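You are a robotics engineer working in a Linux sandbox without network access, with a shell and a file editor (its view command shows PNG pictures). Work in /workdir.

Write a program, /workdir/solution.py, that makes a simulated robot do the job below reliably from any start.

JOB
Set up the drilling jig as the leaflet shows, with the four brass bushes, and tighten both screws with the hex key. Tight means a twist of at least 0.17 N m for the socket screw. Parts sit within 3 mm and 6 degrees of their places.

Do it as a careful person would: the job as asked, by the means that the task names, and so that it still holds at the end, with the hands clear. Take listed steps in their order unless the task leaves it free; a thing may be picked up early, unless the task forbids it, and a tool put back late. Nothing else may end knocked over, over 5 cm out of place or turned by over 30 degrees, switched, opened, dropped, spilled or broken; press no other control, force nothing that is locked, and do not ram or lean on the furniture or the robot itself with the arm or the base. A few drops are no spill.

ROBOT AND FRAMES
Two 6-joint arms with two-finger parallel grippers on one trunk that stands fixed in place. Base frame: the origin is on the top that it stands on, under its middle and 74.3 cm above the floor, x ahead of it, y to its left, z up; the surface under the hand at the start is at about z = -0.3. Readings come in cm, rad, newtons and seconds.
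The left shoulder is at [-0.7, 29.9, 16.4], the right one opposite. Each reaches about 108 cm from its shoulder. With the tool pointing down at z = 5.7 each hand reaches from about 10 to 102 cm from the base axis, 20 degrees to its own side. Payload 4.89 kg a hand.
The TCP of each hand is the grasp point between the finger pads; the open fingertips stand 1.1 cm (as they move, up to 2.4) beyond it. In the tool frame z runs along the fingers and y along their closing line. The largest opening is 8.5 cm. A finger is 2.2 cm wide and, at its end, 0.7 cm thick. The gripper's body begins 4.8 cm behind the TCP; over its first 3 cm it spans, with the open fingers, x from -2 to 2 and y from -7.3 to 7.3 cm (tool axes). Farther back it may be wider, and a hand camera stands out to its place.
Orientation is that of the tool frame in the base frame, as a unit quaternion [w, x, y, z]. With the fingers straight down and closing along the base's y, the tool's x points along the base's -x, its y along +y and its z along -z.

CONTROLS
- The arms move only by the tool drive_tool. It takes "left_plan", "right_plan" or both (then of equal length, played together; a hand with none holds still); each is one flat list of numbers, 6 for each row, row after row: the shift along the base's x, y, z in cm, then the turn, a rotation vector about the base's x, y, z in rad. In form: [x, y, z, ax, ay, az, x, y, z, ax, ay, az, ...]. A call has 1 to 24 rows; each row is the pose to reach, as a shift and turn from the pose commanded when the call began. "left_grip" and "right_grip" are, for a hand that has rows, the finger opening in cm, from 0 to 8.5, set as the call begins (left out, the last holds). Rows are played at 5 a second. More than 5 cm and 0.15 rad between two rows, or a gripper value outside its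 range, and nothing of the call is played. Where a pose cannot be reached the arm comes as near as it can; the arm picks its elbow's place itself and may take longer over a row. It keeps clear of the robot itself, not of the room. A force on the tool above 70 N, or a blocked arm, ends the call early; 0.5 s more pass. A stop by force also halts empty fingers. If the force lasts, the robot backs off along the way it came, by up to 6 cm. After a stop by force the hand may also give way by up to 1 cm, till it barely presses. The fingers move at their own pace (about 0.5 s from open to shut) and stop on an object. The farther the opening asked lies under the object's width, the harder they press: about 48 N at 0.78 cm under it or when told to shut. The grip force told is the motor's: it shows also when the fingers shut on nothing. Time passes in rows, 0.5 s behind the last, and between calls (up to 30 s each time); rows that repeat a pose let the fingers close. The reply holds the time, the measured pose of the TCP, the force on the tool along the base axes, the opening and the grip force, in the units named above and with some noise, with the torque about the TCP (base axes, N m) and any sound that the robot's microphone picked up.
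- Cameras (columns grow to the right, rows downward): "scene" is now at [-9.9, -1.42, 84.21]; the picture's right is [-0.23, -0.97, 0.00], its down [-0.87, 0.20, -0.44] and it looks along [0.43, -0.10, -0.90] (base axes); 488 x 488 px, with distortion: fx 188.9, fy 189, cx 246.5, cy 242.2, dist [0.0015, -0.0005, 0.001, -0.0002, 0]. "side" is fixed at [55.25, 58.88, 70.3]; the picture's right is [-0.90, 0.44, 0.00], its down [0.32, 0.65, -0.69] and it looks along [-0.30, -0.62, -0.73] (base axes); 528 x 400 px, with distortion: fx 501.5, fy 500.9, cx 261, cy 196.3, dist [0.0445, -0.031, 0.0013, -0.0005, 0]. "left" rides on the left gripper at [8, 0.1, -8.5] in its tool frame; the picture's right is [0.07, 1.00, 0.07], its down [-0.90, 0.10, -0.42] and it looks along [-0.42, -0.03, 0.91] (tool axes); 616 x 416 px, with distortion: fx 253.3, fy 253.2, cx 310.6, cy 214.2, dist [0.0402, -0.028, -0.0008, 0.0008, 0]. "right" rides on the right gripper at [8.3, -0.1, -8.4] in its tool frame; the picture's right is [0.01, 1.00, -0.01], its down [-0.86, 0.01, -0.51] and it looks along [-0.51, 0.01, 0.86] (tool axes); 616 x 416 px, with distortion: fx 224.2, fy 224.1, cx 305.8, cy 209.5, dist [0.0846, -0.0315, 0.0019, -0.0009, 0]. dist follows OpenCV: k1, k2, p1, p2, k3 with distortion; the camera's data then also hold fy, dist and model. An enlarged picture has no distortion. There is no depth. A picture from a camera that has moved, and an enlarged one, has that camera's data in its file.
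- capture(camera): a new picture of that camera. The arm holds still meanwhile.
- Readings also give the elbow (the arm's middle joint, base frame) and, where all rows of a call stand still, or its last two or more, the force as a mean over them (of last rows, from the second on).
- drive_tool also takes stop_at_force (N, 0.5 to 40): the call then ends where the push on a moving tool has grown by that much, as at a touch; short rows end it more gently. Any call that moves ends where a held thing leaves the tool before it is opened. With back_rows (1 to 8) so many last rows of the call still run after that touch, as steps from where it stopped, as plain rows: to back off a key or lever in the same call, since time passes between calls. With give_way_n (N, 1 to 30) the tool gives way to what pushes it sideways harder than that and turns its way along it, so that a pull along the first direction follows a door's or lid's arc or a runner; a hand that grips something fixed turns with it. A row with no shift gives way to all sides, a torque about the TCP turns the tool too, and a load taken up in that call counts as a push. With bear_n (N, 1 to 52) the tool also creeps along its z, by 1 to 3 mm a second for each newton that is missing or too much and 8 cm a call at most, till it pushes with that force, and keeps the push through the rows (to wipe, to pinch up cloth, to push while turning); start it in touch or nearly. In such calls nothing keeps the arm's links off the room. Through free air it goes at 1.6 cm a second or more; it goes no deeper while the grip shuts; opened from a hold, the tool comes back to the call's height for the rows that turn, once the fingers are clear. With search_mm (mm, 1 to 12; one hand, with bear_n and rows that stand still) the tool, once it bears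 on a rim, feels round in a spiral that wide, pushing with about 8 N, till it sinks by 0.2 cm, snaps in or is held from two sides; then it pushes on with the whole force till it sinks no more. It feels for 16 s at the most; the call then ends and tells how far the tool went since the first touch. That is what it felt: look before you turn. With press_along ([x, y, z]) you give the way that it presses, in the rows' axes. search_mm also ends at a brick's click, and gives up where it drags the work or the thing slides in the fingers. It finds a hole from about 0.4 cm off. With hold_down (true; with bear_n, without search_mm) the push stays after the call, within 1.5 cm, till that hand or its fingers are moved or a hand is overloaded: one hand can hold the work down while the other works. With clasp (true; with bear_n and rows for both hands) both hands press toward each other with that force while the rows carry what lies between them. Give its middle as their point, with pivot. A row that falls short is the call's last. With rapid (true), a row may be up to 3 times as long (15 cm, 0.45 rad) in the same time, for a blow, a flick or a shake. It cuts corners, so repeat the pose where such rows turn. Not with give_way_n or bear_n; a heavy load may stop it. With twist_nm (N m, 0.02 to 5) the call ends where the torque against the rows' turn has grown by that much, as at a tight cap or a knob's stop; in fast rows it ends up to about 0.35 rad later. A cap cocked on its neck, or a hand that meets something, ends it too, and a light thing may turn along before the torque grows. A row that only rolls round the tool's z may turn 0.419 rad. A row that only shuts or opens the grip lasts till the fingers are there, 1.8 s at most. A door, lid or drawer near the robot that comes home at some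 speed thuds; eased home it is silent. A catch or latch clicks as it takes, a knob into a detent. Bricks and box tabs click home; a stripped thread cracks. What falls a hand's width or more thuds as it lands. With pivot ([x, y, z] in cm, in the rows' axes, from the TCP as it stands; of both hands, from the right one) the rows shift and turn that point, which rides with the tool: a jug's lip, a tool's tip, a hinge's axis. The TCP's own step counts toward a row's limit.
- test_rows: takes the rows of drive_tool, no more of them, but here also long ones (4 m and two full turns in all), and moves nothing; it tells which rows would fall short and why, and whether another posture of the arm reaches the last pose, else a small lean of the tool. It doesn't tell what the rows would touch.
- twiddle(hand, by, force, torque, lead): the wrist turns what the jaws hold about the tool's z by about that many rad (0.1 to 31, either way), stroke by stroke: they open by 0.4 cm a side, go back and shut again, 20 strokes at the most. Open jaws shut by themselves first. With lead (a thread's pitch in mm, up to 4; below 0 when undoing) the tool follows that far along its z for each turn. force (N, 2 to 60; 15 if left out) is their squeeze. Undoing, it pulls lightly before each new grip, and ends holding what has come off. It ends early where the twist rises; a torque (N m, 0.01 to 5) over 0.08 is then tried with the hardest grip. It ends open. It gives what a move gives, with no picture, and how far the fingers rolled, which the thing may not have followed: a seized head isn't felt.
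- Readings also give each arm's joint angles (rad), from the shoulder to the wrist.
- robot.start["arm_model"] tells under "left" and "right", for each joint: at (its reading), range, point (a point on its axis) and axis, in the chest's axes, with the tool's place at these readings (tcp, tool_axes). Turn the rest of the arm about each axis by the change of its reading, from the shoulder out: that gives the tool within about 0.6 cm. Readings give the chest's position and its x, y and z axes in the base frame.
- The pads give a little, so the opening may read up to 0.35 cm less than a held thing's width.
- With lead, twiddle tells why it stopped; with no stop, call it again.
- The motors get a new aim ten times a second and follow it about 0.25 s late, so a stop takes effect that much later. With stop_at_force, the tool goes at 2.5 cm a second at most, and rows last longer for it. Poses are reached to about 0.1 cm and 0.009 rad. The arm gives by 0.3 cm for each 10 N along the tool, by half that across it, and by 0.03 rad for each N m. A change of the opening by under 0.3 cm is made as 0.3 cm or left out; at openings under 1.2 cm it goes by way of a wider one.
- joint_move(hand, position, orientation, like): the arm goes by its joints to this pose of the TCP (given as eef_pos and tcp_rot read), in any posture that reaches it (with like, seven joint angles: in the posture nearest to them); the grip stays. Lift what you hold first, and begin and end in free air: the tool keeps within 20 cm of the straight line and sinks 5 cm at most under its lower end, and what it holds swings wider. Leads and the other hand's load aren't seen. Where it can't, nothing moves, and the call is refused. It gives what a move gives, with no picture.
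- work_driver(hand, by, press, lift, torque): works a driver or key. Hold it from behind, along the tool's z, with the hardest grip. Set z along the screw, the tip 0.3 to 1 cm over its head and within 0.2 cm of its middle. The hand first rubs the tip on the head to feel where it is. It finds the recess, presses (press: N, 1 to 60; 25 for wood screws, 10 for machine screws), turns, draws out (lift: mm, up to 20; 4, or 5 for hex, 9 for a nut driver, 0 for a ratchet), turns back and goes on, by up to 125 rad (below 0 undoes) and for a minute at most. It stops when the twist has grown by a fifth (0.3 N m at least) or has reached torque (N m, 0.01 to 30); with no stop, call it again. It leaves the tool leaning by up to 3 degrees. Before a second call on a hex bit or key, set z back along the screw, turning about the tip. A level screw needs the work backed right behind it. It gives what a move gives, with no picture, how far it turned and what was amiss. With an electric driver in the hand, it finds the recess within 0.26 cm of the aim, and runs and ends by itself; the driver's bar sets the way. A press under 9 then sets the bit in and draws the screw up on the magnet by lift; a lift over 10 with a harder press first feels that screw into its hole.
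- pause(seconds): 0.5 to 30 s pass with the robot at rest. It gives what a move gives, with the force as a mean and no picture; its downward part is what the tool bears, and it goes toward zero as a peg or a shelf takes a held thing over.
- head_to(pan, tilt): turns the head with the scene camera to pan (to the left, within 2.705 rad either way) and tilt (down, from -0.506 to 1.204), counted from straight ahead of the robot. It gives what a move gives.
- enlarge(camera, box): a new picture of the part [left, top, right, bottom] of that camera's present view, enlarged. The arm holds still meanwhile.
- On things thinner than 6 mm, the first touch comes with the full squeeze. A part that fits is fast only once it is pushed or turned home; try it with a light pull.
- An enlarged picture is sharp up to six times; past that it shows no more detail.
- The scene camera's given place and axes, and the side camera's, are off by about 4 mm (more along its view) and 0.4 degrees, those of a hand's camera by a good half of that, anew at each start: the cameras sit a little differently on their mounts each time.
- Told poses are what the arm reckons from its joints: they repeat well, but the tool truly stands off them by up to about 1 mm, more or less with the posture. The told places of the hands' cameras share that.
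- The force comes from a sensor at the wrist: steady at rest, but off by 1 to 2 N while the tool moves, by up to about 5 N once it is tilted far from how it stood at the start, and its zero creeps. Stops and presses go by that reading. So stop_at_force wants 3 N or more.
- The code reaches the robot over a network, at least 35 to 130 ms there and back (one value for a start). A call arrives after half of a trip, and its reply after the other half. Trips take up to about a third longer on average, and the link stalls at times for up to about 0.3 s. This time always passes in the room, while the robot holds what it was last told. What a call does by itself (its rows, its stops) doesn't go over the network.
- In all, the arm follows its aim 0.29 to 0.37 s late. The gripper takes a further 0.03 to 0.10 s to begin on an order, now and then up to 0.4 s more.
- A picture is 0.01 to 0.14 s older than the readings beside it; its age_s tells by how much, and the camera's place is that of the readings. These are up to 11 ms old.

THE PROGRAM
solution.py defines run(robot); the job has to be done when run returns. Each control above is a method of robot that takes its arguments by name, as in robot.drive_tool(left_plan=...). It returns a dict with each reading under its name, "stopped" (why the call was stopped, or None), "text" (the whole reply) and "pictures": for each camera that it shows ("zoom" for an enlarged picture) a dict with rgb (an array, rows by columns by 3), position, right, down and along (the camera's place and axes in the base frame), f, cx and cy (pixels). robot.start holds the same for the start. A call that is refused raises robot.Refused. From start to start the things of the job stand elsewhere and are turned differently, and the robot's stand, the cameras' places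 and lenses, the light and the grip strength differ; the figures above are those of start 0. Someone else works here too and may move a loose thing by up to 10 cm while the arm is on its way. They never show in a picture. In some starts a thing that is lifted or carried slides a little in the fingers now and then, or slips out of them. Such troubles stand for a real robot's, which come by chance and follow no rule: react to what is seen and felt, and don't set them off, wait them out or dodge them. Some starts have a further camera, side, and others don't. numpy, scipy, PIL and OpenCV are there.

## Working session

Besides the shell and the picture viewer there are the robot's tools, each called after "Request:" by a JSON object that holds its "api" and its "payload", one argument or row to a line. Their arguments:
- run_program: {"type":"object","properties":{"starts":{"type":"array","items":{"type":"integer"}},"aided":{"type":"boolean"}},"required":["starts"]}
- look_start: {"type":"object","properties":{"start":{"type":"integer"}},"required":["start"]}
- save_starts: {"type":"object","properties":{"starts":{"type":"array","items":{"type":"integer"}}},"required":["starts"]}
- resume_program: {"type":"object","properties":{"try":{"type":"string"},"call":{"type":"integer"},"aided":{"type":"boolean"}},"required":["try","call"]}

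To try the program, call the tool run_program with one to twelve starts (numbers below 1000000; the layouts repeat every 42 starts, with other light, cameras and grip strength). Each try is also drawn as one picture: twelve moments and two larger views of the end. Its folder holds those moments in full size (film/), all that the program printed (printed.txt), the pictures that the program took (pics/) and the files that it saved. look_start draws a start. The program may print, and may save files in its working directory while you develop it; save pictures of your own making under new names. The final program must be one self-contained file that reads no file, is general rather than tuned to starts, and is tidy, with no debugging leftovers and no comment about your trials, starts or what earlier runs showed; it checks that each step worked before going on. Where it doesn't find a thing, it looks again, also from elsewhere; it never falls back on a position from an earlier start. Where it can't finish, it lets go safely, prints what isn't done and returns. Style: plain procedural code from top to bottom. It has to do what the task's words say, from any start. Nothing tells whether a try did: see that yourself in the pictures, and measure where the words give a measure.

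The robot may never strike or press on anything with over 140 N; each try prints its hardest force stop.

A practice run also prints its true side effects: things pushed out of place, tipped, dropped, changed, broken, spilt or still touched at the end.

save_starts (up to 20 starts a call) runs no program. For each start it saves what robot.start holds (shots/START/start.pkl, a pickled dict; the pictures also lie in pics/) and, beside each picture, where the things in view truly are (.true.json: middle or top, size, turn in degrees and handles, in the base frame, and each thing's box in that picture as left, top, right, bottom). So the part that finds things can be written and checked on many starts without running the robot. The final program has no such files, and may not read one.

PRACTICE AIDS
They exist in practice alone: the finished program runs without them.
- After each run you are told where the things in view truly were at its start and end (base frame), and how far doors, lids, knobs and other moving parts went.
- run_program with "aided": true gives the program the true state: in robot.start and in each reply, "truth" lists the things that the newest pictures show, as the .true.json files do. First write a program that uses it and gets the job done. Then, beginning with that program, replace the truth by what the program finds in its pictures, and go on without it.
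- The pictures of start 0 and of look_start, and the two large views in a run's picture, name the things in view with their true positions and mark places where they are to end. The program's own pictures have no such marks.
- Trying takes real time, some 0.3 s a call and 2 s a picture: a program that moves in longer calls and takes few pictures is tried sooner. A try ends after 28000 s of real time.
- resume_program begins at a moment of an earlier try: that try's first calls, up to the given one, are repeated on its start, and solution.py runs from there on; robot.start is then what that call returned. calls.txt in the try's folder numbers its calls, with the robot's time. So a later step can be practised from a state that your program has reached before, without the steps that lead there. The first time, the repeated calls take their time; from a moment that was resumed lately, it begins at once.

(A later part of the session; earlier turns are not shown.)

```bash
cd /workdir && cat src/h_grasps.py src/i_handling.py src/z_run.py
```

```text
# ---------------------------------------------------------------- planning grasps

# point: what comes between the pads. reach: how far below it the fingers go. cost: how much worse than the best grip.
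Grip = namedtuple("Grip", "point axis width reach cost")

ALL_ROUND = [apply(spin(a), Y) for a in np.arange(6) * np.pi / 6]
GRIPS = {
    "fence": [Grip(x * X, Y, 3.2, 0.42, abs(x) / 3) for x in range(-8, 9, 2)],
    "plate": [Grip(x * X, Y, 5.6, 0.38, abs(x) / 3) for x in range(-6, 7, 2)],
    "stop": [Grip(y * Y, X, 2.2, 0.5, abs(y) / 3) for y in (0, -1.4, 1.4)] + [Grip(0 * X, Y, 5.6, 0.5, 0.6)],
    "screw": [Grip(1.7 * UP, axis, 1.3, 0.5, 0) for axis in ALL_ROUND],
    "bush": [Grip(0.7 * UP, axis, 1.6, 0.45, 0) for axis in ALL_ROUND],
    "key": [Grip(4.5 * UP, X, 7.2, 2.8, 0)],
}

# Further grips, for things that have fallen into a corner or lean on something.
RESCUE_GRIPS = {
    "fence": [Grip(x * X, Y, 3.2, -0.15, 1) for x in (-8, -4, 0, 4, 8)]
             + [Grip(x * X + y * Y, UP, 1.4, 0.6, abs(x) / 6) for x in (-9, -4, 0, 4, 9) for y in (-1, 1)],
    "plate": [Grip(x * X, Y, 5.6, -0.15, 1) for x in (-7, -3, 0, 3, 7)]
             + [Grip(x * X + y * Y, UP, 1.2, 0.7, abs(x) / 6) for x in (-7, -4, 0, 4, 7) for y in (-2.1, 0, 2.1)],
    "stop": [Grip(0 * X, X, 2.2, -0.2, 1), Grip(0 * X, Y, 5.6, -0.2, 1)] + [Grip(y * Y, UP, 1.6, 0.4, 1) for y in (-2, 0, 2)],
    "screw": [Grip(z * UP, Y, width, 0.35, 1) for z, width in ((-2.4, 0.8), (-1.6, 0.8), (-0.7, 0.8), (2.6, 1.3))]
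             + [Grip(-1.6 * UP, axis, 0.8, 0.3, 1) for axis in ALL_ROUND[1:]]
             + [Grip(y * Y, unit(np.array([0.1, skew, 1])), 4.2, 0.3, 1.5 + abs(y) + abs(skew))
                for skew, aside in ((0, 0.95), (0.2, 0.8), (-0.2, 0.8), (0.4, 0.5), (-0.4, 0.5), (0.6, 0.25), (-0.6, 0.25))
                for y in np.linspace(-aside, aside, 5)],
    "bush": [Grip(0 * UP, UP, 2.3, 0.3, 1)],
    "key": [Grip(4.5 * UP, X, 7.2, 0.6, 1), Grip(4.5 * UP, Y, 2.0, 1.0, 1), Grip(0.5 * UP, X, 0.66, 0.3, 2)],
}


def grasps(thing, grip, tilts, up):
    """Tool poses that take a thing by this grip, leaning from up by each of the tilts about the closing line."""
    poses = []
    for y in np.outer((1, -1), thing.T[:3, :3] @ grip.axis):
        for tilt in tilts if abs(y[2]) < 0.9 else ():
            z = apply(pose(turn=tilt * y), unit((y @ up) * y - up))
            x = np.cross(y, z)
            reach = grip.reach * thing.scale
            from_edge = min(1.1, 0.5 * reach / (abs(np.sin(tilt)) + 1e-6))
            from_tip = (reach - from_edge * abs(np.sin(tilt))) / np.cos(tilt)
            T = pose(apply(thing.T, grip.point * thing.scale) + np.sign(x[2]) * (1.1 - from_edge) * x
                     - (fingertip(grip.width * thing.scale) - from_tip) * z)
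            T[:3, :3] = np.c_[x, y, z]
            poses.append(T)
    return np.reshape(poses, (-1, 4, 4))


def backed(T, share=1.0):
    """The poses from which the tool comes in to, and leaves, the given ones."""
    T = np.array(T)
    T[..., :3, 3] += share * (2 * UP - 5.5 * T[..., :3, 2])
    return T


def seatings(kind, seat):
    """All the poses in which a thing sits properly in a seat; on the table, also those from which it tips into them."""
    count = 24 if kind in ("screw", "bush") or seat.support.kind == "plate" else 1
    turns = [spin(2 * np.pi * k / count) for k in range(count)] + [pose(turn=np.pi * axis) for axis in (X, Y, UP) if kind in ("fence", "stop")]
    if seat.support.kind == "table" and kind in ("fence", "plate", "stop"):
        half = SHAPES[kind].solids[0].half
        turns += [pose(np.median(half) * abs(np.sin(lean)) * UP, lean * np.eye(3)[half.argmax()]) @ T for lean in (-0.8, 0.8) for T in turns]
    return seat_pose(seat) @ np.array(turns)


def letting_go(thing, seat):
    """Where the fingers let go: they would meet the plate before a screw is down, so it slides the last of the way."""
    early = 0.6 if seat.support.kind == "table" else 1.3 * (thing.kind == "screw")
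    return Seat(seat.support, tuple(seat.place + early * seat.support.T[2, :3]), max(seat.depth - early, 0))


def pose_costs(world, arm, thing, poses, opening, rise):
    """How awkward it is to work with the fingers at each of these poses; infinite where it can't be done."""
    balls = hand_balls(opening)
    q = joints_for(arm.hand, poses)
    gap = np.where(poses[:, 2, 2] < -0.34, clearance(world, arm, q, balls, [thing], True), -9)
    for way, close in ((backed(poses, 0.2), True), (backed(poses), False), (raised(poses, rise + 4), False)):
        open_ = gap > 0
        gap[open_] = np.minimum(gap[open_], clearance(world, arm, joints_for(arm.hand, way[open_]), balls, [thing], close))
    near_limit = np.maximum(0.3 - np.minimum(q - JOINT_LOW, JOINT_HIGH - q), 0).sum(1)
    return np.where(gap > 0, 4 * np.exp(-np.abs(gap) / 0.7) + 3 * near_limit + 1.2 * np.arccos(np.clip(-poses[:, 2, 2], -1, 1)) ** 2, np.inf)


def best_seating(world, arm, thing, held, width, seat):
    """The cheapest way to bring a thing, held in the given way, into a seat: its cost and the tool's pose."""
    poses = seatings(thing.kind, seat) @ inv(held)
    costs = pose_costs(world, arm, thing, poses, width + 0.6, seat.depth)
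    above = clearance(world, arm, joints_for(arm.hand, raised(poses, seat.depth + 4)), load_balls(thing, held), [thing])
    costs[above < 0.3] = np.inf
    if thing.kind == "key":
        costs = np.max([np.roll(costs, k) for k in range(-4, 5)], 0)
    return costs.min(), poses[costs.argmin()]


def grasp_options(world, thing, grips, tilts, up):
    options = []
    for rank, arm in enumerate(world.arms):
        for grip, room in itertools.product(grips, (1.4, 0.6)):
            poses = grasps(thing, grip, tilts, up)
            width = grip.width * thing.scale
            opening = min(width + room, 8.5)
            costs = pose_costs(world, arm, thing, poses, opening, thing.seat.depth if thing.seat else 0)
            costs += grip.cost + 0.8 * rank + 0.3 / room + 0.5 * np.abs(poses[:, 2, :2]).sum(1) + 0.05 * world.random.random(len(poses))
            costs += sum(2.5 * np.exp(-norm(poses[:, :3, 3] - miss, axis=1) / 2) for miss in world.misses)
            options += [SimpleNamespace(cost=cost, arm=arm, held=inv(T) @ thing.T, width=width, opening=opening)
                        for cost, T in zip(costs, poses) if np.isfinite(cost)]
    return sorted(options, key=lambda option: option.cost)


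def choose_grasp(world, thing, seats):
    """The arm and grasp with which a thing can best be taken and brought to the seats; None if there is none."""
    if thing.kind in ("screw", "bush"):
        thing.T = thing.T @ spin(np.arctan2(-thing.T[2, 1], 1e-6 - thing.T[2, 0]))
    driving = thing.kind == "key" and seats[0].support.kind == "plate"
    tilts, up = ([0], thing.T[:3, 2]) if driving else (np.arange(-8, 9) * 0.15, UP)
    best, best_cost = None, np.inf
    for grips in (GRIPS[thing.kind], RESCUE_GRIPS[thing.kind]):
        for option in grasp_options(world, thing, grips, tilts, up):
            if option.cost + 0.4 * len(seats) > best_cost:
                break
            option.total = option.cost + 1.5 * sum(best_seating(world, option.arm, thing, option.held, option.width, seat)[0] for seat in seats)
            if option.total < best_cost:
                best, best_cost = option, option.total
        if best_cost < 4 or seats[0].support.kind not in ("table", "holder"):
            break
    return best


def extent(thing):
    return norm(thing_balls(thing)[:, :3] - thing.T[:3, 3], axis=1).max() + 1.5


def free_stands(world, thing):
    return [seat for holder in loose_things(world, "holder") for seat in seats_on(holder, thing.kind) if not occupant(world, seat)]


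def table_seats(world, thing, ways):
    """Free places on the table where a thing can be laid down in the given ways, the best first."""
    cells = grid_over((32, world.jig.T[1, 3]), (18, 48), 3).reshape(-1, 3) + world.floor * UP
    solids = solids_around(world, thing) + MAST + FEET + BASE_PLATES + world.room
    room = np.min([distance(solid, cells) for solid in solids], 0) - extent(thing)
    stretch = np.min([np.abs(norm(cells - SHOULDER * MIRROR[arm.hand], axis=1) - 55) + 10 * rank for rank, arm in enumerate(world.arms)], 0)
    order = np.argsort((stretch + norm(cells - thing.T[:3, 3], axis=1)) / 7 - np.minimum(room, 8))
    spots = [new_thing("table", pose(cell), 1) for cell in cells[order][(room > 0)[order] & in_sight(world.overview, cells[order], solids)]]
    return [Seat(new_thing("table", spot.T @ spin(yaw) @ resting(thing.kind, thing.scale, 0, way).T, 1), (0, 0, 0), 0)
            for spot in apart(spots, 10)[:6] for way in ways for yaw in np.arange(8) * np.pi / 4]


def halfway_seat(world, thing, seats, to_beat):
    """A place to which a thing can be brought, and from which it can be grasped well."""
    actual, best = (thing.T, thing.seat), None
    for spot in free_stands(world, thing) + table_seats(world, thing, [0]):
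        thing.T, thing.seat = seat_pose(spot), spot
        onward = choose_grasp(world, thing, seats)
        thing.T, thing.seat = actual
        there = onward and onward.total < to_beat and choose_grasp(world, thing, [letting_go(thing, spot)])
        if there and there.total + onward.total < to_beat:
            best, to_beat = spot, there.total + onward.total
            if to_beat < there.cost + 3:
                break
    return best


# ---------------------------------------------------------------- picking and placing

def inspect(world, arm, thing):
    """Looks at a thing and its neighbours from where the hand is, and corrects their poses."""
    near = [other for other in loose_things(world) if other.kind != "screw" and norm(other.T[:3, 3] - thing.T[:3, 3]) < 20]
    refresh(world, hand_view(world, arm), near)
    if thing in world.things:
        view, screens = hand_view(world, arm, thing.T[:3, 3], extent(thing) + 1), solids_around(world, thing)
        play = [0.3, 0.3, 0.05, 0, 0, 0 if thing.kind == "bush" and thing.seat else 0.1]
        found = max((fit(thing, [view], play, screens, reach=reach) for reach in (0.15, 0.3, 0.5)), key=merit)
        if thing.kind == "key" and thing.seat:
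            found = find_in_seat(world, "key", view, thing.seat, [thing])
        if thing.kind not in ("screw", "bush") and not thing.seat:
            leaning = fit_freely(found, view, screens)
            found = leaning if merit(leaning) > merit(found) + 0.1 else found
        log("    inspect", brief(found), "%.2f" % evidence(found, view))
        if found.seen < 0.25:
            return
        if evidence(found, view) > -0.05 * (thing.kind == "screw"):
            thing.T = found.T
            return
        forget(world, thing)
    raise Trouble(f"the {thing.kind} is not where it was seen")


def sight_key(world, arm):
    """Swings the held key's model about its handle till it ends where the dark shaft does, seen against three backgrounds."""
    scale, camera_side = arm.held.scale, np.sign(arm.grip[0, 1])
    hinge = pose(4.5 * scale * UP)
    grips = [arm.grip @ hinge @ pose(turn=camera_side * swing * X) @ inv(hinge) for swing in np.linspace(-0.2, 0.2, 201)]
    tips = np.array([apply(grip, [scale * np.array([x, 0.3 * camera_side, -5.6]) for x in (-0.55, 0, 0.55)]) for grip in grips])
    ends, start = [], arm.T
    for aside in (1.3, -1.3, 0):
        shift_to(world, arm, start @ pose(aside * Y))
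        view = hand_view(world, arm, apply(arm.T, tips[100, 1]), 3)
        left, shaft, right = sample(view.tone, project(view.lens, view.T, apply(arm.T, tips))).mean(2).T
        rise = np.roll(shaft, -3) - np.roll(shaft, 3)
        end = np.argmax(np.cumsum(np.clip(np.minimum(left, right) - shaft - 0.1, -0.1, 0.1)) + 3 * rise)
        ends.append(end if 20 < end < 195 and rise[end] > 0.06 else 100)
    log("   sight", ends)
    arm.grip = grips[sorted(ends)[1]]
    arm.held.T = arm.T @ arm.grip


def measure_grip(world, arm, view=None):
    """Sees how the thing lies in the fingers. For the slender screw and key, one camera shows little more than a slide."""
    thing = arm.held
    if arm.opening < 0.3:
        raise Trouble(f"the {thing.kind} is not in the fingers")
    view = view or hand_view(world, arm, thing.T[:3, 3], extent(thing))
    frame = arm.T @ pose((fingertip(arm.opening) - 0.5) * UP)
    play, turns = [0.1, 0.05, 0.1, 0.01, 0.05, 0.01], (0, 0.12, -0.12, 0.25, -0.25)
    if thing.kind == "key":
        play, turns = [0, 0.02, 0.2, 0.005, 0, 0], [0]
    elif thing.kind == "screw":
        x, _, z = apply(inv(frame), view.eye)
        frame, play, turns = frame @ pose(turn=np.arctan(x / z) * Y), [0.06, 0.05, 0, 0.01, 0.003, 0.01], [0]
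    best = None
    for turn, slide in itertools.product(turns, (0, 0.35, 0.7, 1.05, -0.35)):
        guess = new_thing(thing.kind, raised(frame @ pose(turn=turn * Y) @ inv(frame) @ thing.T, -slide), thing.scale)
        found = fit(guess, [view], play, solids_around(world, thing), frame, reach=0.25)
        if not best or found.match > best.match + 0.04 + 0.1 * abs(slide):
            best = found
        if best.match > (0.65 if thing.kind == "screw" else 0.82):
            break
    if best.match < 0.3:
        raise Trouble(f"the {thing.kind} lies badly in the fingers")
    thing.T, arm.grip = best.T, inv(arm.T) @ best.T
    return best


def pick(world, thing, seats):
    """Takes a thing so that it can be brought to the seats, and tells which arm holds it."""
    for _ in range(4):
        plan = choose_grasp(world, thing, seats)
        if not plan:
            raise Trouble(f"there is no way to grasp the {thing.kind}")
        arm = plan.arm
        make_ready(world, arm)
        set_fingers(world, arm, plan.opening)
        travel(world, arm, joints_for(arm.hand, backed(thing.T @ inv(plan.held)))[0])
        inspect(world, arm, thing)
        tool = thing.T @ inv(plan.held)
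        off = step_between(arm.T, backed(tool))
        if norm(off[:3]) < 2 and norm(off[3:]) < 0.3 and pose_costs(world, arm, thing, tool[None], plan.opening, 0)[0] < plan.cost + 0.5:
            break
    else:
        raise Trouble(f"the {thing.kind} does not lie still")
    world.misses.append(tool[:3, 3])
    shift_to(world, arm, backed(tool, 0.45))
    arrived = feel_to(world, arm, tool, 6, 0.3)
    if norm(arm.T[:3, 3] - tool[:3, 3]) > 0.35:
        raise Trouble(f"the fingers met something beside the {thing.kind}")
    if arrived and thing.kind == "screw":
        feel_to(world, arm, raised(tool, -0.35), 4, 0.08)
        log("    deeper", arm.T[2, 3] - tool[2, 3])
    set_fingers(world, arm, 0)
    if abs(arm.opening - plan.width + 0.1) > 0.3:
        set_fingers(world, arm, plan.opening)
        forget(world, thing)
        raise Trouble(f"the fingers missed the {thing.kind}")
    rise = thing.seat.depth if thing.seat else 0
    arm.held, arm.grip, thing.seat = thing, inv(arm.T) @ thing.T, None
    if not feel_to(world, arm, raised(arm.aim, rise + 4), 40):
        raise Trouble(f"the {thing.kind} did not come up")
    measure_grip(world, arm)
    world.misses.clear()
    return arm


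def aligned(thing, seat):
    """The pose in the seat that is nearest to how a thing is turned now."""
    poses = seatings(thing.kind, seat)
    T = poses[np.argmax((poses[:, :3, :3] * thing.T[:3, :3]).sum((1, 2)))]
    return T @ spin(step_between(T, thing.T)[5]) if len(poses) > 4 else T


def carry_to(world, arm, seat):
    """Brings the held thing well above a seat, and gives the tool's pose for setting it in."""
    cost, tool = best_seating(world, arm, arm.held, arm.grip, arm.opening, seat)
    if np.isinf(cost):
        raise Trouble(f"the {arm.held.kind} can't be brought to its place as it is held")
    if norm(step_between(arm.T, tool)[[0, 1, 3, 4, 5]]) > 0.6:
        travel(world, arm, joints_for(arm.hand, raised(tool, seat.depth + 4))[0])
    return tool


def line_up(world, arm, seat):
    """Brings the held thing just above a seat, seeing both in one picture."""
    thing, support = arm.held, seat.support
    carry_to(world, arm, seat)
    measure_grip(world, arm)
    if support in loose_things(world):
        refresh(world, hand_view(world, arm), [support])
        if support not in world.things:
            raise Trouble(f"the {support.kind} is not where it was seen")
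        carry_to(world, arm, seat)
    if thing.kind == "key":
        sight_key(world, arm)
    for gap in (1.5, 0.4, 0.4, 0.4):
        shift_to(world, arm, raised(aligned(thing, seat), seat.depth + gap) @ inv(arm.grip))
        view = hand_view(world, arm, seat_pose(seat)[:3, 3] + seat.depth * UP, extent(thing) + 1)
        measure_grip(world, arm, view)
        found = fit(support, [view], [0.15, 0.15, 0.08, 0, 0, 0.01], solids_around(world, support), reach=0.3)
        if found.match < 0.4:
            raise Trouble(f"the {support.kind} is not where it was seen")
        move_thing(world, support, found.T)
        off = step_between(thing.T, aligned(thing, seat))
        log("   off", off * [1, 1, 1, 57, 57, 57], brief(found))
        if gap < 1 and norm(off[:2]) < 0.12 and norm(off[3:]) < 0.025:
            break
    shift_to(world, arm, raised(aligned(thing, seat), seat.depth + 0.3) @ inv(arm.grip))


def lower(world, arm, seat):
    """Slides the held thing down into its seat, feeling for the way in where it catches; tells whether it is down."""
    thing, bottom = arm.held, seat_pose(seat)[2, 3]
    feel_to(world, arm, raised(aligned(thing, seat), -0.4) @ inv(arm.grip), 6, 0.2)
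    for _ in range(1 if thing.kind == "screw" else 3):
        gap = thing.T[2, 3] - bottom
        log("   gap", gap)
        if gap < 0.2:
            break
        drive(world, arm, [arm.aim] * 5, bear_n=12, search_mm=3, press_along=[0, 0, -1])
        feel_to(world, arm, raised(arm.T, min(bottom - 0.4 - thing.T[2, 3], 0)), 10, 0.2)
        if thing.T[2, 3] - bottom > gap - 0.15:
            break
    log("   gap end", thing.T[2, 3] - bottom)
    return thing.T[2, 3] - bottom < 0.3


def release(world, arm):
    arm.held = None
    set_fingers(world, arm, arm.opening + 0.65)
    shift_to(world, arm, backed(arm.T))


def confirm(world, arm, thing, seat):
    """Looks whether a thing sits in its seat."""
    view = hand_view(world, arm, seat_pose(seat)[:3, 3], extent(thing) + 2)
    found = find_in_seat(world, thing.kind, view, seat, [thing])
    off = step_between(seat_pose(seat), found.T)
    log("   confirm", brief(found), off)
    unmistakable = thing.kind != "screw" and merit(found) > 0.78
    if abs(off[2]) > 0.25 or not (unmistakable or evidence(found, view) > 0):
        forget(world, thing)
        raise Trouble(f"the {thing.kind} is not seen in its place")
    thing.T, thing.seat = found.T, seat


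def put(world, arm, seat):
    """Sets the held thing into a seat or down on the table, and lets go."""
    thing = arm.held
    if seat.support.kind == "table":
        feel_to(world, arm, raised(carry_to(world, arm, letting_go(thing, seat)), -1.3), 5, 0.25)
        release(world, arm)
        return examine(world, thing)
    for _ in range(1 if thing.kind == "screw" else 3):
        line_up(world, arm, letting_go(thing, seat))
        if lower(world, arm, letting_go(thing, seat)):
            release(world, arm)
            return confirm(world, arm, thing, seat)
        feel_to(world, arm, raised(arm.T, seat_pose(seat)[2, 3] + seat.depth + 3 - thing.T[2, 3]), 40)
    raise Trouble(f"the {thing.kind} does not go in")


def fetch(world, thing, seats):
    """Picks a thing up; if it lies awkwardly, it is first put somewhere better."""
    seats = [letting_go(thing, seat) for seat in seats]
    plan = choose_grasp(world, thing, seats)
    if not plan or plan.total > 4 + len(seats):
        examine(world, thing)
        plan = choose_grasp(world, thing, seats)
    if not plan or plan.total > 4 + len(seats):
        spot = halfway_seat(world, thing, seats, plan.total - 1.5 if plan else np.inf)
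        if spot:
            put(world, pick(world, thing, [letting_go(thing, spot)]), spot)
    return pick(world, thing, seats)


# ---------------------------------------------------------------- the job

# In N m. The job asks for 0.17; the margin covers the wrist sensor's error.
WORKING_TWIST, SURE_TWIST = 0.3, 0.28


def take_stock(world, holder):
    """Sees what the holder's seats have in them; a seat that can't be seen is taken to hold some other bush."""
    arm = look_at(world, holder, 24)
    refresh(world, hand_view(world, arm), [holder])
    if holder not in world.things:
        raise Trouble("the holder is not where it was seen")
    view = hand_view(world, arm, holder.T[:3, 3] + 2 * UP, 11)
    refresh(world, view, [holder])
    world.things = [thing for thing in world.things if thing.kind != "other bush"]
    for kind in ("key", "bush"):
        for seat in seats_on(holder, kind):
            found = find_in_seat(world, kind, view, seat)
            log("   stock", brief(found))
            if occupant(world, seat):
                continue
            if merit(found) > 0.45 and right_colour(found, view):
                world.things.append(found)
            elif kind == "bush" and (found.match > 0.45 or found.seen < 0.4):
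                world.things.append(seated("other bush", seat))


def spare_things(world, kind):
    return [thing for thing in world.things if thing.kind == kind and (kind == "key" or not thing.seat or thing.seat.support.kind == "holder")]


def locate(world, kind):
    """A thing of this kind that has not been built in yet, or else the one that a search turns up."""
    if kind in world.last_seen:
        with contextlib.suppress(Trouble):
            return add_thing(world, search_by_hand(world, kind, 5))
    for _ in range(2 * (kind in ("bush", "key"))):
        if not spare_things(world, kind):
            take_stock(world, locate(world, "holder"))
    for thing in sorted(spare_things(world, kind), key=lambda thing: bool(thing.seat)):
        return examine(world, thing) if kind == "screw" else thing
    return add_thing(world, search_by_hand(world, kind, 14))


def free_hand(world):
    """Leaves the working hand empty and in free air; what it still holds goes back to its stand or on the table."""
    arm = world.arms[0]
    drive(world, arm, [arm.T])
    if arm.held and arm.opening < 0.3:
        forget(world, arm.held)
        arm.held = None
    if arm.T[2, 3] < 25 and clearance(world, arm, arm.q[None], tool_balls(arm))[0] < 1.5:
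        if not feel_to(world, arm, raised(arm.T, 5) if arm.held else backed(arm.T), 25) and arm.held:
            forget(world, arm.held)
            release(world, arm)
    if arm.held:
        spots = free_stands(world, arm.held) + table_seats(world, arm.held, range(len(RESTS[arm.held.kind])))
        put(world, arm, next((s for s in spots if best_seating(world, arm, arm.held, arm.grip, arm.opening, s)[0] < 5), spots[0]))


def persist(world, step, *arguments):
    """Repeats a step of the job till it works."""
    for attempt in range(12):
        try:
            if attempt:
                free_hand(world)
            return step(world, *arguments)
        except (Trouble, world.robot.Refused) as trouble:
            last = str(trouble)
            log("TROUBLE", last)
    raise Trouble(last)


def install(world, kind, seat):
    while not occupant(world, seat):
        arm = world.arms[0]
        if arm.held:
            put(world, arm, seat)
        else:
            thing = locate(world, kind)
            if thing in spare_things(world, kind) and not occupant(world, seat):
                fetch(world, thing, [seat])
    return occupant(world, seat)


def held_straight(arm):
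    """Tells whether the key still lies along the tool's axis and deep enough between the pads."""
    tip, handle = apply(arm.grip, np.outer((-5.6, 4.5), arm.held.scale * UP))
    return max(norm(tip[:2]), norm(handle[:2])) < 0.6 and handle[2] < fingertip(arm.opening) - 0.8


def takes_twist(world, arm, idle):
    """Turns the key on in small steps till the resting wrist feels the twist that is asked for; tells whether it did."""
    for _ in range(25):
        drive(world, arm, [arm.aim @ spin(0.025)] * 2)
        if arm.twist - idle > SURE_TWIST:
            log("   twist", arm.twist, idle, _)
            return True
    return False


def draw_out(world, arm, idle):
    """Takes the twist off the key and lifts it out of the screw."""
    for _ in range(6):
        if abs(arm.twist - idle) > 0.05:
            drive(world, arm, [arm.aim @ spin(-0.06 * np.sign(arm.twist - idle))] * 2)
        if feel_to(world, arm, arm.aim @ pose(-1.5 * UP), 20, 0.2):
            return
        drive(world, arm, [arm.aim] * 5, give_way_n=2)
    raise Trouble("the key did not come out of the screw")


def stroke(world, arm, middle, idle):
    """Sets the key into the screw, turns it by a third of a turn and draws it out; tells whether the screw is tight."""
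    axis = pose(apply(middle @ arm.grip, -5.6 * arm.held.scale * UP))
    poses = [axis @ spin(angle) @ inv(axis) @ middle for angle in np.linspace(np.pi / 3, -np.pi / 3, 49)]
    shift_to(world, arm, poses[0])
    feel_to(world, arm, raised(poses[0], -1.6), 4, 0.1)
    tight = False
    for part in (poses[1:25], poses[25:]):
        if drive(world, arm, [raised(T, arm.aim[2, 3] - T[2, 3]) for T in part], bear_n=6, twist_nm=0.15)["stopped"]:
            tight = takes_twist(world, arm, idle)
            break
    draw_out(world, arm, idle)
    return tight


def tighten(world, seat):
    """Turns a screw till it takes the twist. Where the driver routine misses the socket, plain strokes get a turn."""
    missed = False
    for _ in range(10):
        arm = world.arms[0] if world.arms[0].held else fetch(world, locate(world, "key"), [seat])
        line_up(world, arm, seat)
        if not held_straight(arm):
            raise Trouble("the key lies askew in the fingers")
        middle, idle = arm.aim, arm.twist
        log("   tip", apply(arm.grip, -5.6 * world.scale * UP), middle[:3, 3], idle)
        if missed:
            missed, tight = False, any(stroke(world, arm, middle, idle) for _ in range(6))
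        else:
            why = str(read(world, world.robot.work_driver(hand=arm.hand, by=40, press=10, lift=5, torque=WORKING_TWIST))["stopped"])
            arm.aim = arm.T
            missed, tight = "recess" in why, "twist" in why and takes_twist(world, arm, idle)
            draw_out(world, arm, idle)
        if tight:
            return shift_to(world, arm, raised(arm.T, 2))
    raise Trouble("the screw does not come tight")


def check_over(world, plate):
    """Looks at the parts that nothing holds down, and tells whether all of them are still in their places."""
    parts = [occupant(world, seat) for seat in seats_on(world.jig, "stop") + seats_on(plate, "bush")]
    for part in filter(None, parts):
        arm = look_at(world, part, 16)
        with contextlib.suppress(Trouble):
            confirm(world, arm, part, part.seat)
    return all(part in world.things for part in parts)


def get_bearings(world):
    world.arms.sort(key=lambda arm: abs(norm(world.jig.T[:3, 3] - SHOULDER * MIRROR[arm.hand]) - 50))
    make_ready(world, world.arms[0])
    locate(world, "bush")


def put_key_back(world):
    install(world, "key", *seats_on(locate(world, "holder"), "key"))


def new_world(robot):
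    arms = [SimpleNamespace(hand=hand, lens=robot.start["pictures"][hand], mount=np.eye(4), calibrated=False, held=None, trail=[])
            for hand in HANDS]
    world = SimpleNamespace(robot=robot, arms=arms, things=[], room=[], floor=-0.4, scale=1.0, last_seen={}, misses=[],
                            random=np.random.default_rng(0))
    read(world, robot.start)
    for arm in arms:
        arm.aim, arm.camera = arm.T, inv(arm.T) @ camera_pose(arm.lens)
    return world


def run(robot):
    world = new_world(robot)
    to_do = ["fence", "stop", "plate", "screws", "tightening", "key back in its holder", "bushes"]
    try:
        survey(world)
        persist(world, get_bearings)
        for kind in ("fence", "stop"):
            persist(world, install, kind, *seats_on(world.jig, kind))
            to_do.remove(kind)
        plate = persist(world, install, "plate", *seats_on(world.jig, "plate"))
        to_do.remove("plate")
        for seat in seats_on(plate, "screw"):
            persist(world, install, "screw", seat)
        to_do.remove("screws")
        for seat in seats_on(plate, "key"):
            persist(world, tighten, seat)
        to_do.remove("tightening")
        persist(world, put_key_back)
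        to_do.remove("key back in its holder")
        for _ in range(4):
            persist(world, install, "stop", *seats_on(world.jig, "stop"))
            for seat in seats_on(plate, "bush"):
                persist(world, install, "bush", seat)
            if persist(world, check_over, plate):
                break
        else:
            raise Trouble("a bush or the stop is not seen in its place")
        print("The jig is set up and both screws are tight.")
    except (Trouble, robot.Refused) as trouble:
        print(f"Not done: {', '.join(to_do)} ({trouble}).")
    try:
        persist(world, free_hand)
        persist(world, park, *world.arms)
    except Trouble as trouble:
        print(f"The arms are not folded away ({trouble}).")
```

```bash
cd /workdir && cat dev.py exp/e24.py exp/e23.py ed.py bs.py lib.py sm.sh lg.sh; ls runs | tail -30
```

```text
# ======== development wrapper (not part of the final program)
import pickle, time, traceback
np.set_printoptions(suppress=True,precision=2,linewidth=220)
G=globals(); NPIC=[0]; CALLS=[0]; W=[None]
def brief(a):
    if isinstance(a,SimpleNamespace):
        if hasattr(a,'kind'): return f"<{a.kind} {a.T[:3,3]} yaw {np.degrees(np.arctan2(a.T[1,0],a.T[0,0])):.1f} tilt {np.degrees(np.arccos(np.clip(a.T[2,2],-1,1))):.1f}"+(f" m{a.match:.2f} s{a.seen:.2f}" if hasattr(a,'match') else '')+">"
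        return f'plan({a.arm.hand} {a.cost:.2f} {a.total:.2f} zin{a.held[2,:3]})' if hasattr(a,'total') else getattr(a,'hand','')
    if isinstance(a,Seat): return f"seat({a.support.kind},{seat_pose(a)[:3,3]})"
    if isinstance(a,(list,tuple)): return '['+' '.join(brief(x) for x in a[:4])+']'
    if isinstance(a,np.ndarray): return f"{a[:3,3]}z{a[:3,2]}" if a.shape==(4,4) else str(a) if a.size<8 else 'arr'
    if isinstance(a,float): return f'{a:.2f}'
    return '' if isinstance(a,dict) else str(a)[:40]
def log(*a): print(f'[{CALLS[0]}]',*a,file=open('log.txt','a'))
def traced(name):
    if name not in G: return
    f=G[name]
    def g(*a,**k):
        try: r=f(*a,**k)
        except Trouble as e: log(name,*[brief(x) for x in a],'TROUBLE',str(e)[:200]); raise
        log(name,*[brief(x) for x in a],'->',brief(r)); return r
    g.__name__=name; G[name]=g
class Spy:
    def __init__(s,r): s.r=r; s.start=r.start; s.Refused=r.Refused; s.truth=[]
    def __getattr__(s,n):
        def f(**k):
            r=getattr(s.r,n)(**k); CALLS[0]+=1
            if r.get('pictures'): NPIC[0]+=1; s.truth=r.get('truth',[])
            extra={a:b for a,b in r.items() if a not in s.start and 'stopped in' not in a and 'allow a turn' not in a and 'mean force' not in a}
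            if n in('work_driver','twiddle') or (n=='drive_tool' and (r['stopped'] or 'bear_n' in k)):
                h=k.get('hand') or ('left' if 'left_plan' in k else 'right')
                log('  *',n,{a:b for a,b in k.items() if 'plan' not in a},'t',r['t'],(r['stopped'] or '').split('; the commanded')[0].replace('the force on the tool changed by as much as was asked','touch'),extra,r[h+'_eef_pos'],'F',r[h+'_contact_force'],'M',r[h+'_torque'],r[h+'_opening'])
            return r
        return f
def overlay(view,things,name):
    im=view.rgb.copy()
    for t in things:
        p,_=outline(t,view.eye,.1)
        for u in project(view.lens,view.T,apply(t.T,p*t.scale)): cv2.circle(im,(int(round(u[0])),int(round(u[1]))),0,(0,255,0),-1)
    cv2.imwrite(f'v{CALLS[0]:03d}_{name}.png',im[...,::-1])
def save_world(world,name):
    d=dict(vars(world)); d['robot']=None; o=d.get('overview')
    if o: d['overview']=SimpleNamespace(**{k:v for k,v in vars(o).items() if k not in('tone','slopes')})
    P=pickle.Pickler(open(name+'.pkl','wb')); P.dispatch_table={Solid:lambda s:(SimpleNamespace,(),s._asdict()),Seat:lambda s:(SimpleNamespace,(),s._asdict())}; P.dump(SimpleNamespace(**d))
def load_world(robot,path):
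    w=pickle.load(open(path,'rb')); w.robot=robot; read(w,robot.start)
    for t in w.things: t.seat=t.seat and Seat(**vars(t.seat))
    w.room=[Solid(**vars(s)) for s in w.room]
    for a in w.arms: a.aim=a.T; a.trail=getattr(a,'trail',[])
    return w
_hv=hand_view
def hand_view(world,arm,*a,**k):
    v=_hv(world,arm,*a,**k)
    pickle.dump(dict(lens=v.lens,mount=arm.mount,arm={k:getattr(arm,k) for k in('hand','T','opening')},things=[(t.kind,t.T,t.scale,t is arm.held) for t in world.things],floor=world.floor,truth=world.robot.truth),open(f'v{CALLS[0]:03d}.pkl','wb'))
    return v
_cg=choose_grasp
def choose_grasp(*a):
    r=_cg(*a)
    if traceback.extract_stack()[-2].name=='pick': log('  grasp',brief(a[1]),brief(r))
    return r
for n in 'find examine search_by_hand forget pick measure_grip put tighten install halfway_seat free_hand'.split(): traced(n)
_run=run; _persist=persist
def persist(world,step,*a):
    save_world(world,f'w{CALLS[0]}'); log('==',step.__name__,*[x for x in a if isinstance(x,str)]); return _persist(world,step,*a)
def run2(robot): _run(Spy(robot))
def run(robot):
    try: run2(robot)
    except Exception: log(traceback.format_exc()); print("CRASH")
def resume(robot):
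    best=None
    import glob
    for p in glob.glob('/workdir/runs/*/w*.pkl'):
        if p.split('/')[-2][:3] not in RUNS: continue
        w=pickle.load(open(p,'rb'))
        d=sum(norm(a.T[:3,3]-robot.start[a.hand+'_eef_pos']) for a in w.arms)
        if not best or d<best[0]: best=d,p
    CALLS[0]=int(best[1].split('/w')[-1][:-4]); log('resume',best)
    return load_world(robot,best[1])

_follow=follow; DROP={}; RNG=[None]; KINDS=[['key'],['bush'],['plate','stop','screw']]
def follow(world,arm,poses):
    if RNG[0] is None:
        RNG[0]=r=np.random.default_rng(int(abs(world.robot.start['pictures']['left']['f']*1000)))
        for ks in KINDS:
            k=str(r.choice(ks)); DROP[k]=int(r.integers({'key':2,'bush':4,'screw':2}.get(k,1)))
        log('DROPS',DROP)
    k=arm.held and arm.held.kind
    if k in DROP and len(poses)>6 and traceback.extract_stack()[-2].name=='travel':
        DROP[k]-=1
        if DROP[k]<0:
            del DROP[k]; n=int(RNG[0].integers(1,len(poses))); _follow(world,arm,poses[:n])
            log('TROUBLE FORCED',brief(arm.held))
            set_fingers(world,arm,arm.opening+1); set_fingers(world,arm,0); set_fingers(world,arm,0); raise Trouble('dropped')
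    _follow(world,arm,poses)
RUNS=['040']
def run2(robot):
    robot=Spy(robot); world=resume(robot)
    plate=[t for t in world.things if t.kind=='plate'][0]
    for seat in seats_on(plate, "key"):
        tighten(world, seat)
    persist(world, put_key_back)
def sub(p,*pairs):
    p=[f for f in __import__('glob').glob('/workdir/src/'+p+'*')+['/workdir/'+p]][0]
    s=open(p).read()
    for a,b in zip(pairs[::2],pairs[1::2]):
        assert s.count(a)==1,(p,a,s.count(a))
        s=s.replace(a,b)
    open(p,'w').write(s)
def redef(name,new):
    import glob,re
    for p in glob.glob('/workdir/src/*.py'):
        s=open(p).read(); m=re.search(r'^def '+name+r'\(.*?(\n\n\n|\Z)',s,re.S|re.M)
        if m: open(p,'w').write(s[:m.start()]+(new.strip('\n')+('\n\n\n' if m.group(1) else '\n') if new else '')+s[m.end():]); return
    raise KeyError(name)
from lib import *
def build():
    S=[]
    for d in sorted(glob.glob('runs/036*')+glob.glob('runs/040*')):
        run=d[5:]; seen={}
        for n in nums(run,0,999):
            D=pickle.load(open(f'{d}/v{n:03d}.pkl','rb'))
            if np.allclose(D['mount'],np.eye(4)) or n<42: continue
            T=camera_pose(D['lens'])@D['mount']
            if any(t[3] for t in D['things']): continue
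            for t in D['truth']:
                if 'screw' in t['name'] and 80<t['tilt']<88 and abs(t['centre'][2]-D['floor']-.5)<.4:
                    c=np.array(t['centre']); u=project(D['lens'],T,c+[(2,2,0),(-2,2,0),(2,-2,0),(-2,-2,0)])
                    px=((c-T[:3,3])@T[:3,2])/D['lens']['f']
                    if in_frame(D['lens'],u).all() and .035<px<.13:
                        v=hv(run,n); sol=[s for x in v.things if x.kind!='screw' for s in solids_of(x)]
                        if in_sight(v,c+np.array([(0,0,0),(1,0,0),(-1,0,0),(0,1,0),(0,-1,0)]),sol).mean()>.7:
                            k=tuple(np.round(c)); seen[k]=seen.get(k,0)+1
                            near=min(distance(s,c) for s in sol+MAST+FEET+BASE_PLATES)
                            if seen[k]<=(8 if near<4 else 3): S.append((run,n,c,px,near))
    pickle.dump(S,open('bs.pkl','wb')); return S
S=pickle.load(open('bs.pkl','rb')) if os.path.exists('bs.pkl') else build()
def world_for(run,v):
    w=load(sorted(glob.glob(f'runs/{run}/w*.pkl'),key=lambda p:int(p.split('/w')[-1][:-4]))[1]); w.floor=v.floor
    w.things=[t for t in v.things if t.kind!='screw' or t.T[2,2]>.9]; return w
if __name__=='__main__':
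    print(len(S),sum(s[4]<4 for s in S))
    R=[]; t0=time.time()
    for run,n,c,px,near in S:
        v=hv(run,n); w=world_for(run,v); mid=v.eye+v.T[:3,2]*(w.floor-v.eye[2])/v.T[2,2]
        F=find_on_table(w,'screw',v,(mid+c)/2,(26,26),least=-.1)
        k=[i for i,f in enumerate(F) if norm((f.T[:3,3]-c)[:2])<1.2]
        R.append((near<4,k[0] if k else 99,evidence(F[k[0]],v) if k else -1,len(F),sum(evidence(f,v)>0 for f in F)))
        if R[-1][1]>2 or R[-1][2]<0: print(run,n,c,'px %.2f near %.1f'%(px,near),'rank %d ev %.2f'%R[-1][1:3])
    R=np.array(R)
    for m in (0,1): r=R[R[:,0]==m]; print('near' if m else 'free',len(r),'top1',(r[:,1]<1).sum(),'top3',(r[:,1]<3).sum(),'top3&>0',((r[:,1]<3)&(r[:,2]>0)).sum(),'any',(r[:,1]<99).sum(),'cands',r[:,3:].mean(0))
    print(time.time()-t0)
import glob,pickle,time,json,sys,os
for _f in sorted(glob.glob('/workdir/src/*.py')): exec(compile(open(_f).read(),_f,'exec'))
np.set_printoptions(suppress=True,precision=2,linewidth=200)
def truth(s):
    out={}
    for f in sorted(glob.glob(f'/workdir/shots/{s}/pics/*.true.json')):
        for t in json.load(open(f))['things']: out[(t['name'],*t['centre'])]=t
    return list(out.values())
def mosaic(ims,n,path='/workdir/pics/a.png'):
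    h=max(i.shape[0] for i in ims); w=max(i.shape[1] for i in ims)
    M=np.zeros((h*((len(ims)+n-1)//n),w*n,3),'u1')
    for k,i in enumerate(ims): M[k//n*h:k//n*h+i.shape[0],k%n*w:k%n*w+i.shape[1]]=i
    cv2.imwrite(path,M[...,::-1])
def label(im,s):
    im=np.ascontiguousarray(im); cv2.putText(im,str(s),(3,14),0,.5,(255,255,0),1); return im
def draw(view,things,im=None,col=(0,255,0),k=1):
    im=cv2.resize(view.rgb,None,fx=k,fy=k,interpolation=cv2.INTER_CUBIC) if im is None else im
    for t in things:
        p,_=outline(t,view.eye,.08)
        for u in project(view.lens,view.T,apply(t.T,p*t.scale)): cv2.circle(im,tuple(int(round((a+.5)*k-.5)) for a in u),0,col,-1)
    return im
def stitched(d,f=1000):
    p=d['wide'][0]; T=camera_pose(p); yc=(p['position']-p['along']*p['position'][2]/p['along'][2])[1]
    L=dict(position=p['position'],right=p['right'],down=p['down'],along=p['along'],f=f,cx=0,cy=0)
    uv=project(L,T,[[x,yc+y,0] for x in (-6,60) for y in (-62,62)]); lo,hi=np.maximum(uv.min(0),-1100),np.minimum(uv.max(0),1100); L['cx'],L['cy']=-lo; W,H=(hi-lo).astype(int)
    u,v=np.meshgrid(np.arange(W),np.arange(H)); P=apply(T,np.dstack([(u-L['cx'])/f,(v-L['cy'])/f,1+0*u]))
    im=sample(p['rgb'],project(p,T,P))
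    for t in d['tiles']:
        px=project(t,camera_pose(t),P); m=in_frame(t,px); im[m]=sample(t['rgb'],px)[m]
    L['rgb']=im; return L,np.array([28,yc,0])
NAMES={'jig fence':'fence','side stop':'stop','bush plate':'plate','socket screw':'screw','bush holder':'holder','leaflet':'leaflet','hex key':'key','brass bush':'bush'}
def load(path):
    w=pickle.load(open(path,'rb'))
    for t in w.things: t.seat=t.seat and Seat(**vars(t.seat))
    w.room=[Solid(**vars(s)) for s in w.room]
    return w
def log(*a): print(*a)
exec(open('/workdir/dev.py').read().split('def brief')[1].split('def log')[0].join(['def brief','']))
def hv(run,n):
    d=pickle.load(open(sorted(glob.glob(f'/workdir/runs/{run}*/v{n:03d}.pkl'))[0],'rb')); arm=SimpleNamespace(**d['arm'])
    v=new_view(d['lens'],d['mount'],finger_solids(arm)+MAST+FEET); v.arm=arm; v.truth=d['truth']; v.floor=d['floor']; v.mount=d['mount']
    v.things=[new_thing(*t[:3]) for t in d['things']]; v.held=[a for a,t in zip(v.things,d['things']) if t[3]]
    return v
def show(run,ns,cols=3,model=True,k=1):
    ims=[]
    for n in ns:
        v=hv(run,n); im=draw(v,[t for t in v.things if t.kind!='leaflet'] if model else []); ims.append(label(cv2.resize(im,None,fx=k,fy=k,interpolation=cv2.INTER_AREA),n))
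    mosaic(ims,cols)
def why(world,arm,T,balls,spare=()):
    q=joints_for(arm.hand,T)
    if np.isnan(q).any(): return 'ik'
    T,ends=arm_links(arm.hand,q)
    links=np.concatenate([np.linspace(ends[:,k,0],ends[:,k,1],n,axis=1) for k,n in enumerate(LINK_BALLS)],1)
    c=np.concatenate([links,balls[:,:3]@T[:,:3,:3].transpose(0,2,1)+T[:,None,:3,3]],1)
    r=np.r_[np.repeat(LINK_RADII,LINK_BALLS),balls[:,3]]; link=np.repeat(np.arange(9),[*LINK_BALLS,len(balls)])
    G={t.kind:gaps_to(solids_of(t),c,r) for t in world.things if t not in spare}
    G.update(room=gaps_to(world.room,c,r),floor=c[...,2]-r-world.floor,feet=np.where(link>=3,gaps_to(FEET,c,r)-BODY_GAP,9),mast=gaps_to(MAST+[HEAD],c,r)-BODY_GAP,parked=gaps_to(arm_solids(HANDS[arm.hand=='left'],PARKED),c,r)-BODY_GAP)
    return ' '.join(f'{k}:{g.min():.2f}(L{link[g.argmin()]} r{r[g.argmin()]})' for k,g in G.items() if g.min()<.05) or 'ok %.2f'%clearance(world,arm,q,balls,spare,True)[0]
def nums(run,a,b): return [n for n in sorted(int(f.split('/v')[-1][:-4]) for f in glob.glob(f'/workdir/runs/{run}/v*.pkl')) if a<=n<=b]
def crops(run,a,b,p,r=60,k=2,most=12):
    ims=[]
    for n in nums(run,a,b):
        D=pickle.load(open(f'/workdir/runs/{run}/v{n:03d}.pkl','rb')); T=camera_pose(D['lens'])@D['mount']; u=project(D['lens'],T,p)
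        if in_frame(D['lens'],u) and (p-T[:3,3])@T[:3,2]>3:
            x,y=u.astype(int); im=cv2.copyMakeBorder(D['lens']['rgb'],r,r,r,r,0)[y:y+2*r,x:x+2*r]; ims.append(((p-T[:3,3])@T[:3,2]/D['lens']['f'],label(cv2.resize(im,None,fx=k,fy=k),n)))
    return [i for _,i in sorted(ims,key=lambda x:x[0])[:most]]
#!/bin/bash
for d in /workdir/runs/$1*; do echo "# $(basename $d)"; grep -a "^\[[0-9]*\] \(TROUBLE\|==\|Traceback\)\|work_driver\|left the tool.*F \[" $d/log.txt | sed "s/ *\* work_driver.*} t [0-9.]*/ WD/; s/{'turned': \([-0-9.]*\).*/\1/; s/the twist has grown/TIGHT/; s/the bit has found no recess/NOREC/; s/ *\* drive_tool.*left the tool.*/ SLIP/; s/stopped in row.*hand)://; s/== //; s/install //; s/TROUBLE/!/" | cut -c1-60 | tr -d '[' | tr ']\n' ':;' | sed 's/  */ /g' | sed "s#[0-9]*: \(bush\|stop\|free_hand\|park\|get_bearings\);##g" | cut -c1-1100; echo; done
#!/bin/bash
# lg.sh run from to [pattern-to-drop]
awk -F'[][]' -v a=$2 -v b=$3 '/^\[/{k=($2>=a&&$2<=b)} k' /workdir/runs/$1/log.txt | grep -v "colour\|stock" | grep -v "${4:-@@@}" | sed "s/{'hand.*0.3}//; s/stopped in row//; s/drive_tool//; s/'stop_at_force': //; s/  */ /g" | cut -c1-${W:-170}
040_start15
040_start16
040_start17
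040_start2
040_start5
040_start7
040_start8
041_start12
042_start16
042_start18
042_start19
042_start20
042_start21
042_start22
042_start23
042_start24
042_start25
042_start26
042_start27
042_start28
043_start29
043_start30
043_start31
043_start32
043_start33
043_start34
043_start35
043_start36
043_start37
043_start38
```

```bash
cd /workdir && for d in runs/03[0-9]* runs/04[0-2]*; do [ -f $d/log.txt ] && grep -a -A3 "left the tool" $d/log.txt | grep -a "forget\|put " | head -3 | sed "s#^#$(basename $d) #" | cut -c1-150; done; ./sm.sh 042 | cut -c1-600; nproc
```

```text
030_start1 [194] put  right seat(table,[ 49.   -36.49  -0.04]) TROUBLE stopped in row 6 (right hand): the held thing left the tool; the commanded pose
030_start1 [195] forget  <screw [ 53.57 -32.65  20.25] yaw -71.6 tilt 99.8 m0.70 s1.00> -> None
030_start4 [165] put  right seat(jig,[28.46 -1.09  3.45]) TROUBLE stopped in row 12 (right hand): the held thing left the tool; the commanded pose is 
030_start4 [166] forget  <plate [32.07  6.26  8.84] yaw -130.9 tilt 0.1 m0.81 s1.00> -> None
036_start12 [156] put  right seat(table,[16.   16.64 -0.  ]) TROUBLE stopped in row 24 (right hand): the held thing left the tool; the commanded pose 
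036_start12 [157] forget  <screw [22.41 15.75  9.87] yaw -1.1 tilt 77.2 m0.44 s1.00> -> None
036_start12 [530] put  left seat(holder,[ 32.64 -30.12   5.57]) TROUBLE stopped in row 14 (left hand): the held thing left the tool; the commanded pos
036_start7 [121] put  right seat(jig,[25.28  9.94  2.42]) TROUBLE stopped in row 16 (right hand): the held thing left the tool; the commanded pose is 
036_start7 [122] forget  <stop [21.34  0.8   6.11] yaw 164.2 tilt 4.5 m0.92 s1.00> -> None
036_start7 [294] put  right seat(table,[49.   30.62  0.16]) TROUBLE stopped in row 16 (right hand): the held thing left the tool; the commanded pose i
036_start9 [196] put  left seat(table,[49.   45.57 -0.17]) TROUBLE stopped in row 8 (left hand): the held thing left the tool; the commanded pose is n
036_start9 [197] forget  <screw [ 35.55 -24.29  11.28] yaw -55.3 tilt 85.2 m0.66 s1.00> -> None
040_start12 [202] put  right seat(plate,[34.5  -1.39  3.  ]) TROUBLE stopped in row 7 (right hand): the held thing left the tool; the commanded pose i
040_start12 [203] forget  <screw [ 45.29 -35.06   9.38] yaw 101.1 tilt 71.1 m0.43 s1.00> -> None
042_start19 [243] put  right seat(table,[ 47.   -21.36   0.41]) TROUBLE stopped in row 8 (right hand): the held thing left the tool; the commanded pos
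042_start19 [244] forget  <screw [ 43.7  -18.34   4.42] yaw -177.9 tilt 85.9 m0.65 s1.00> -> None
042_start27 [64] put  right seat(jig,[ 35.6  -14.81   2.47]) TROUBLE stopped in row 8 (right hand): the held thing left the tool; the commanded pose i
042_start27 [65] forget  <fence [31.16  3.96  7.77] yaw -71.8 tilt 0.3 m0.94 s1.00> -> None
042_start28 [89] put  right seat(jig,[27.11  4.87  2.82]) TROUBLE stopped in row 5 (right hand): the held thing left the tool; the commanded pose is n
042_start28 [90] forget  <stop [20.82 17.67  5.59] yaw -4.6 tilt 0.4 m0.96 s1.00> -> None
042_start28 [267] put  left seat(plate,[35.67 -5.48  3.72]) TROUBLE stopped in row 17 (left hand): the held thing left the tool; the commanded pose is
# 042_start16
51: fence;111: plate;144: screw;209: screw;272: tighten;306: WD 9.442;328: WD TIGHT 3.91;339: tighten;362: WD 8.063;384: WD NOREC 4.887;438: put_key_back;586: check_over;

# 042_start18
47: fence;107: plate;136: screw;201: screw;234: tighten;266: WD 1.571;292: WD 10.315;316: WD TIGHT 0.035;324: tighten;347: WD 10.297;373: WD TIGHT 1.466;384: put_key_back;518: check_over;

# 042_start19
45: fence;49: ! no clear way for the arm;134: plate;163: screw;223: screw;243: SLIP;243: ! the held thing left the tool; the commanded pose is;281: tighten;313: WD 5.236;335: WD TIGHT 9.18;345: tighten;366: WD 9.634;390: WD TIGHT 2.112;400: put_key_back;548: check_over;

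# 042_start20
45: fence;137: plate;142: ! no clear way for the arm;144: ! no clear way for the arm;174: screw;188: ! the fingers missed the screw;258: screw;320: tighten;352: WD 6.964;376: WD TIGHT 6.021;387: tighten;408: WD 6.44;433: ! the key lies askew in the fingers;495: WD TIGHT 4.067;506: put_key_back;658: check_over;

# 042_start21
54: fence;146: plate;175: screw;235: screw;274: tighten;306: WD 11.205;330: WD TIGHT 4.032;341: tighten;362: WD 7.33;388: WD TIGHT 1.99;399: put_key_back;545: check_over;

# 042_start22
56: fence;118: plate;177: screw;180: ! the screw is not where it was seen;242: screw;248: ! no clear way for the arm;254: ! the screw is not where it was seen;320: tighten;354: WD 10.856;378: WD TIGHT 7.557;389: tighten;410: WD 10.14;434: WD TIGHT 9.215;444: put_key_back;584: check_over;

# 042_start23
45: fence;101: plate;130: screw;226: screw;259: tighten;291: WD 13.701;313: WD TIGHT 9.39;324: tighten;345: WD 3.491;369: WD NOREC 0.0;447: WD TIGHT 3.229;457: put_key_back;512: ! the bush is not seen in its place;611: check_over;

# 042_start24
45: fence;101: plate;160: screw;195: screw;228: tighten;260: WD 10.123;284: WD TIGHT 3.77;295: tighten;316: WD 10.297;340: WD TIGHT 0.035;350: put_key_back;490: check_over;

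# 042_start25
45: fence;99: plate;126: screw;150: ! there is no way to grasp the screw;184: screw;217: tighten;249: WD 10.804;273: WD TIGHT 5.498;284: tighten;305: WD 9.966;329: WD TIGHT 6.789;340: put_key_back;524: check_over;

# 042_start26
45: fence;133: plate;162: screw;224: screw;257: tighten;291: WD 11.205;313: WD TIGHT 0.803;321: tighten;344: WD 4.189;366: WD NOREC 0.0;436: put_key_back;578: check_over;

# 042_start27
49: fence;64: SLIP;64: ! the held thing left the tool; the commanded pose is ;133: plate;162: screw;244: screw;247: ! the screw is not where it was seen;290: ! no clear way for the arm;308: ! no clear way for the arm;376: tighten;408: WD 11.205;432: WD 8.203;456: WD TIGHT 0.035;465: tighten;486: WD 9.46;510: WD TIGHT 4.206;521: put_key_back;663: ! the bush is not seen in its place;671: check_over;708: check_over;

# 042_start28
49: fence;89: SLIP;89: ! the held thing left the tool; the commanded pose is ;107: ! the fingers missed the stop;145: plate;174: screw;212: screw;267: SLIP;267: ! the held thing left the tool; the commanded pose is;329: tighten;363: WD 4.189;385: WD NOREC 0.0;465: WD TIGHT 6.894;476: tighten;499: WD 9.25;520: ! the key lies askew in the fingers;580: WD 3.84;602: WD 10.315;624: WD TIGHT 1.134;633: put_key_back;775: check_over;

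2
```

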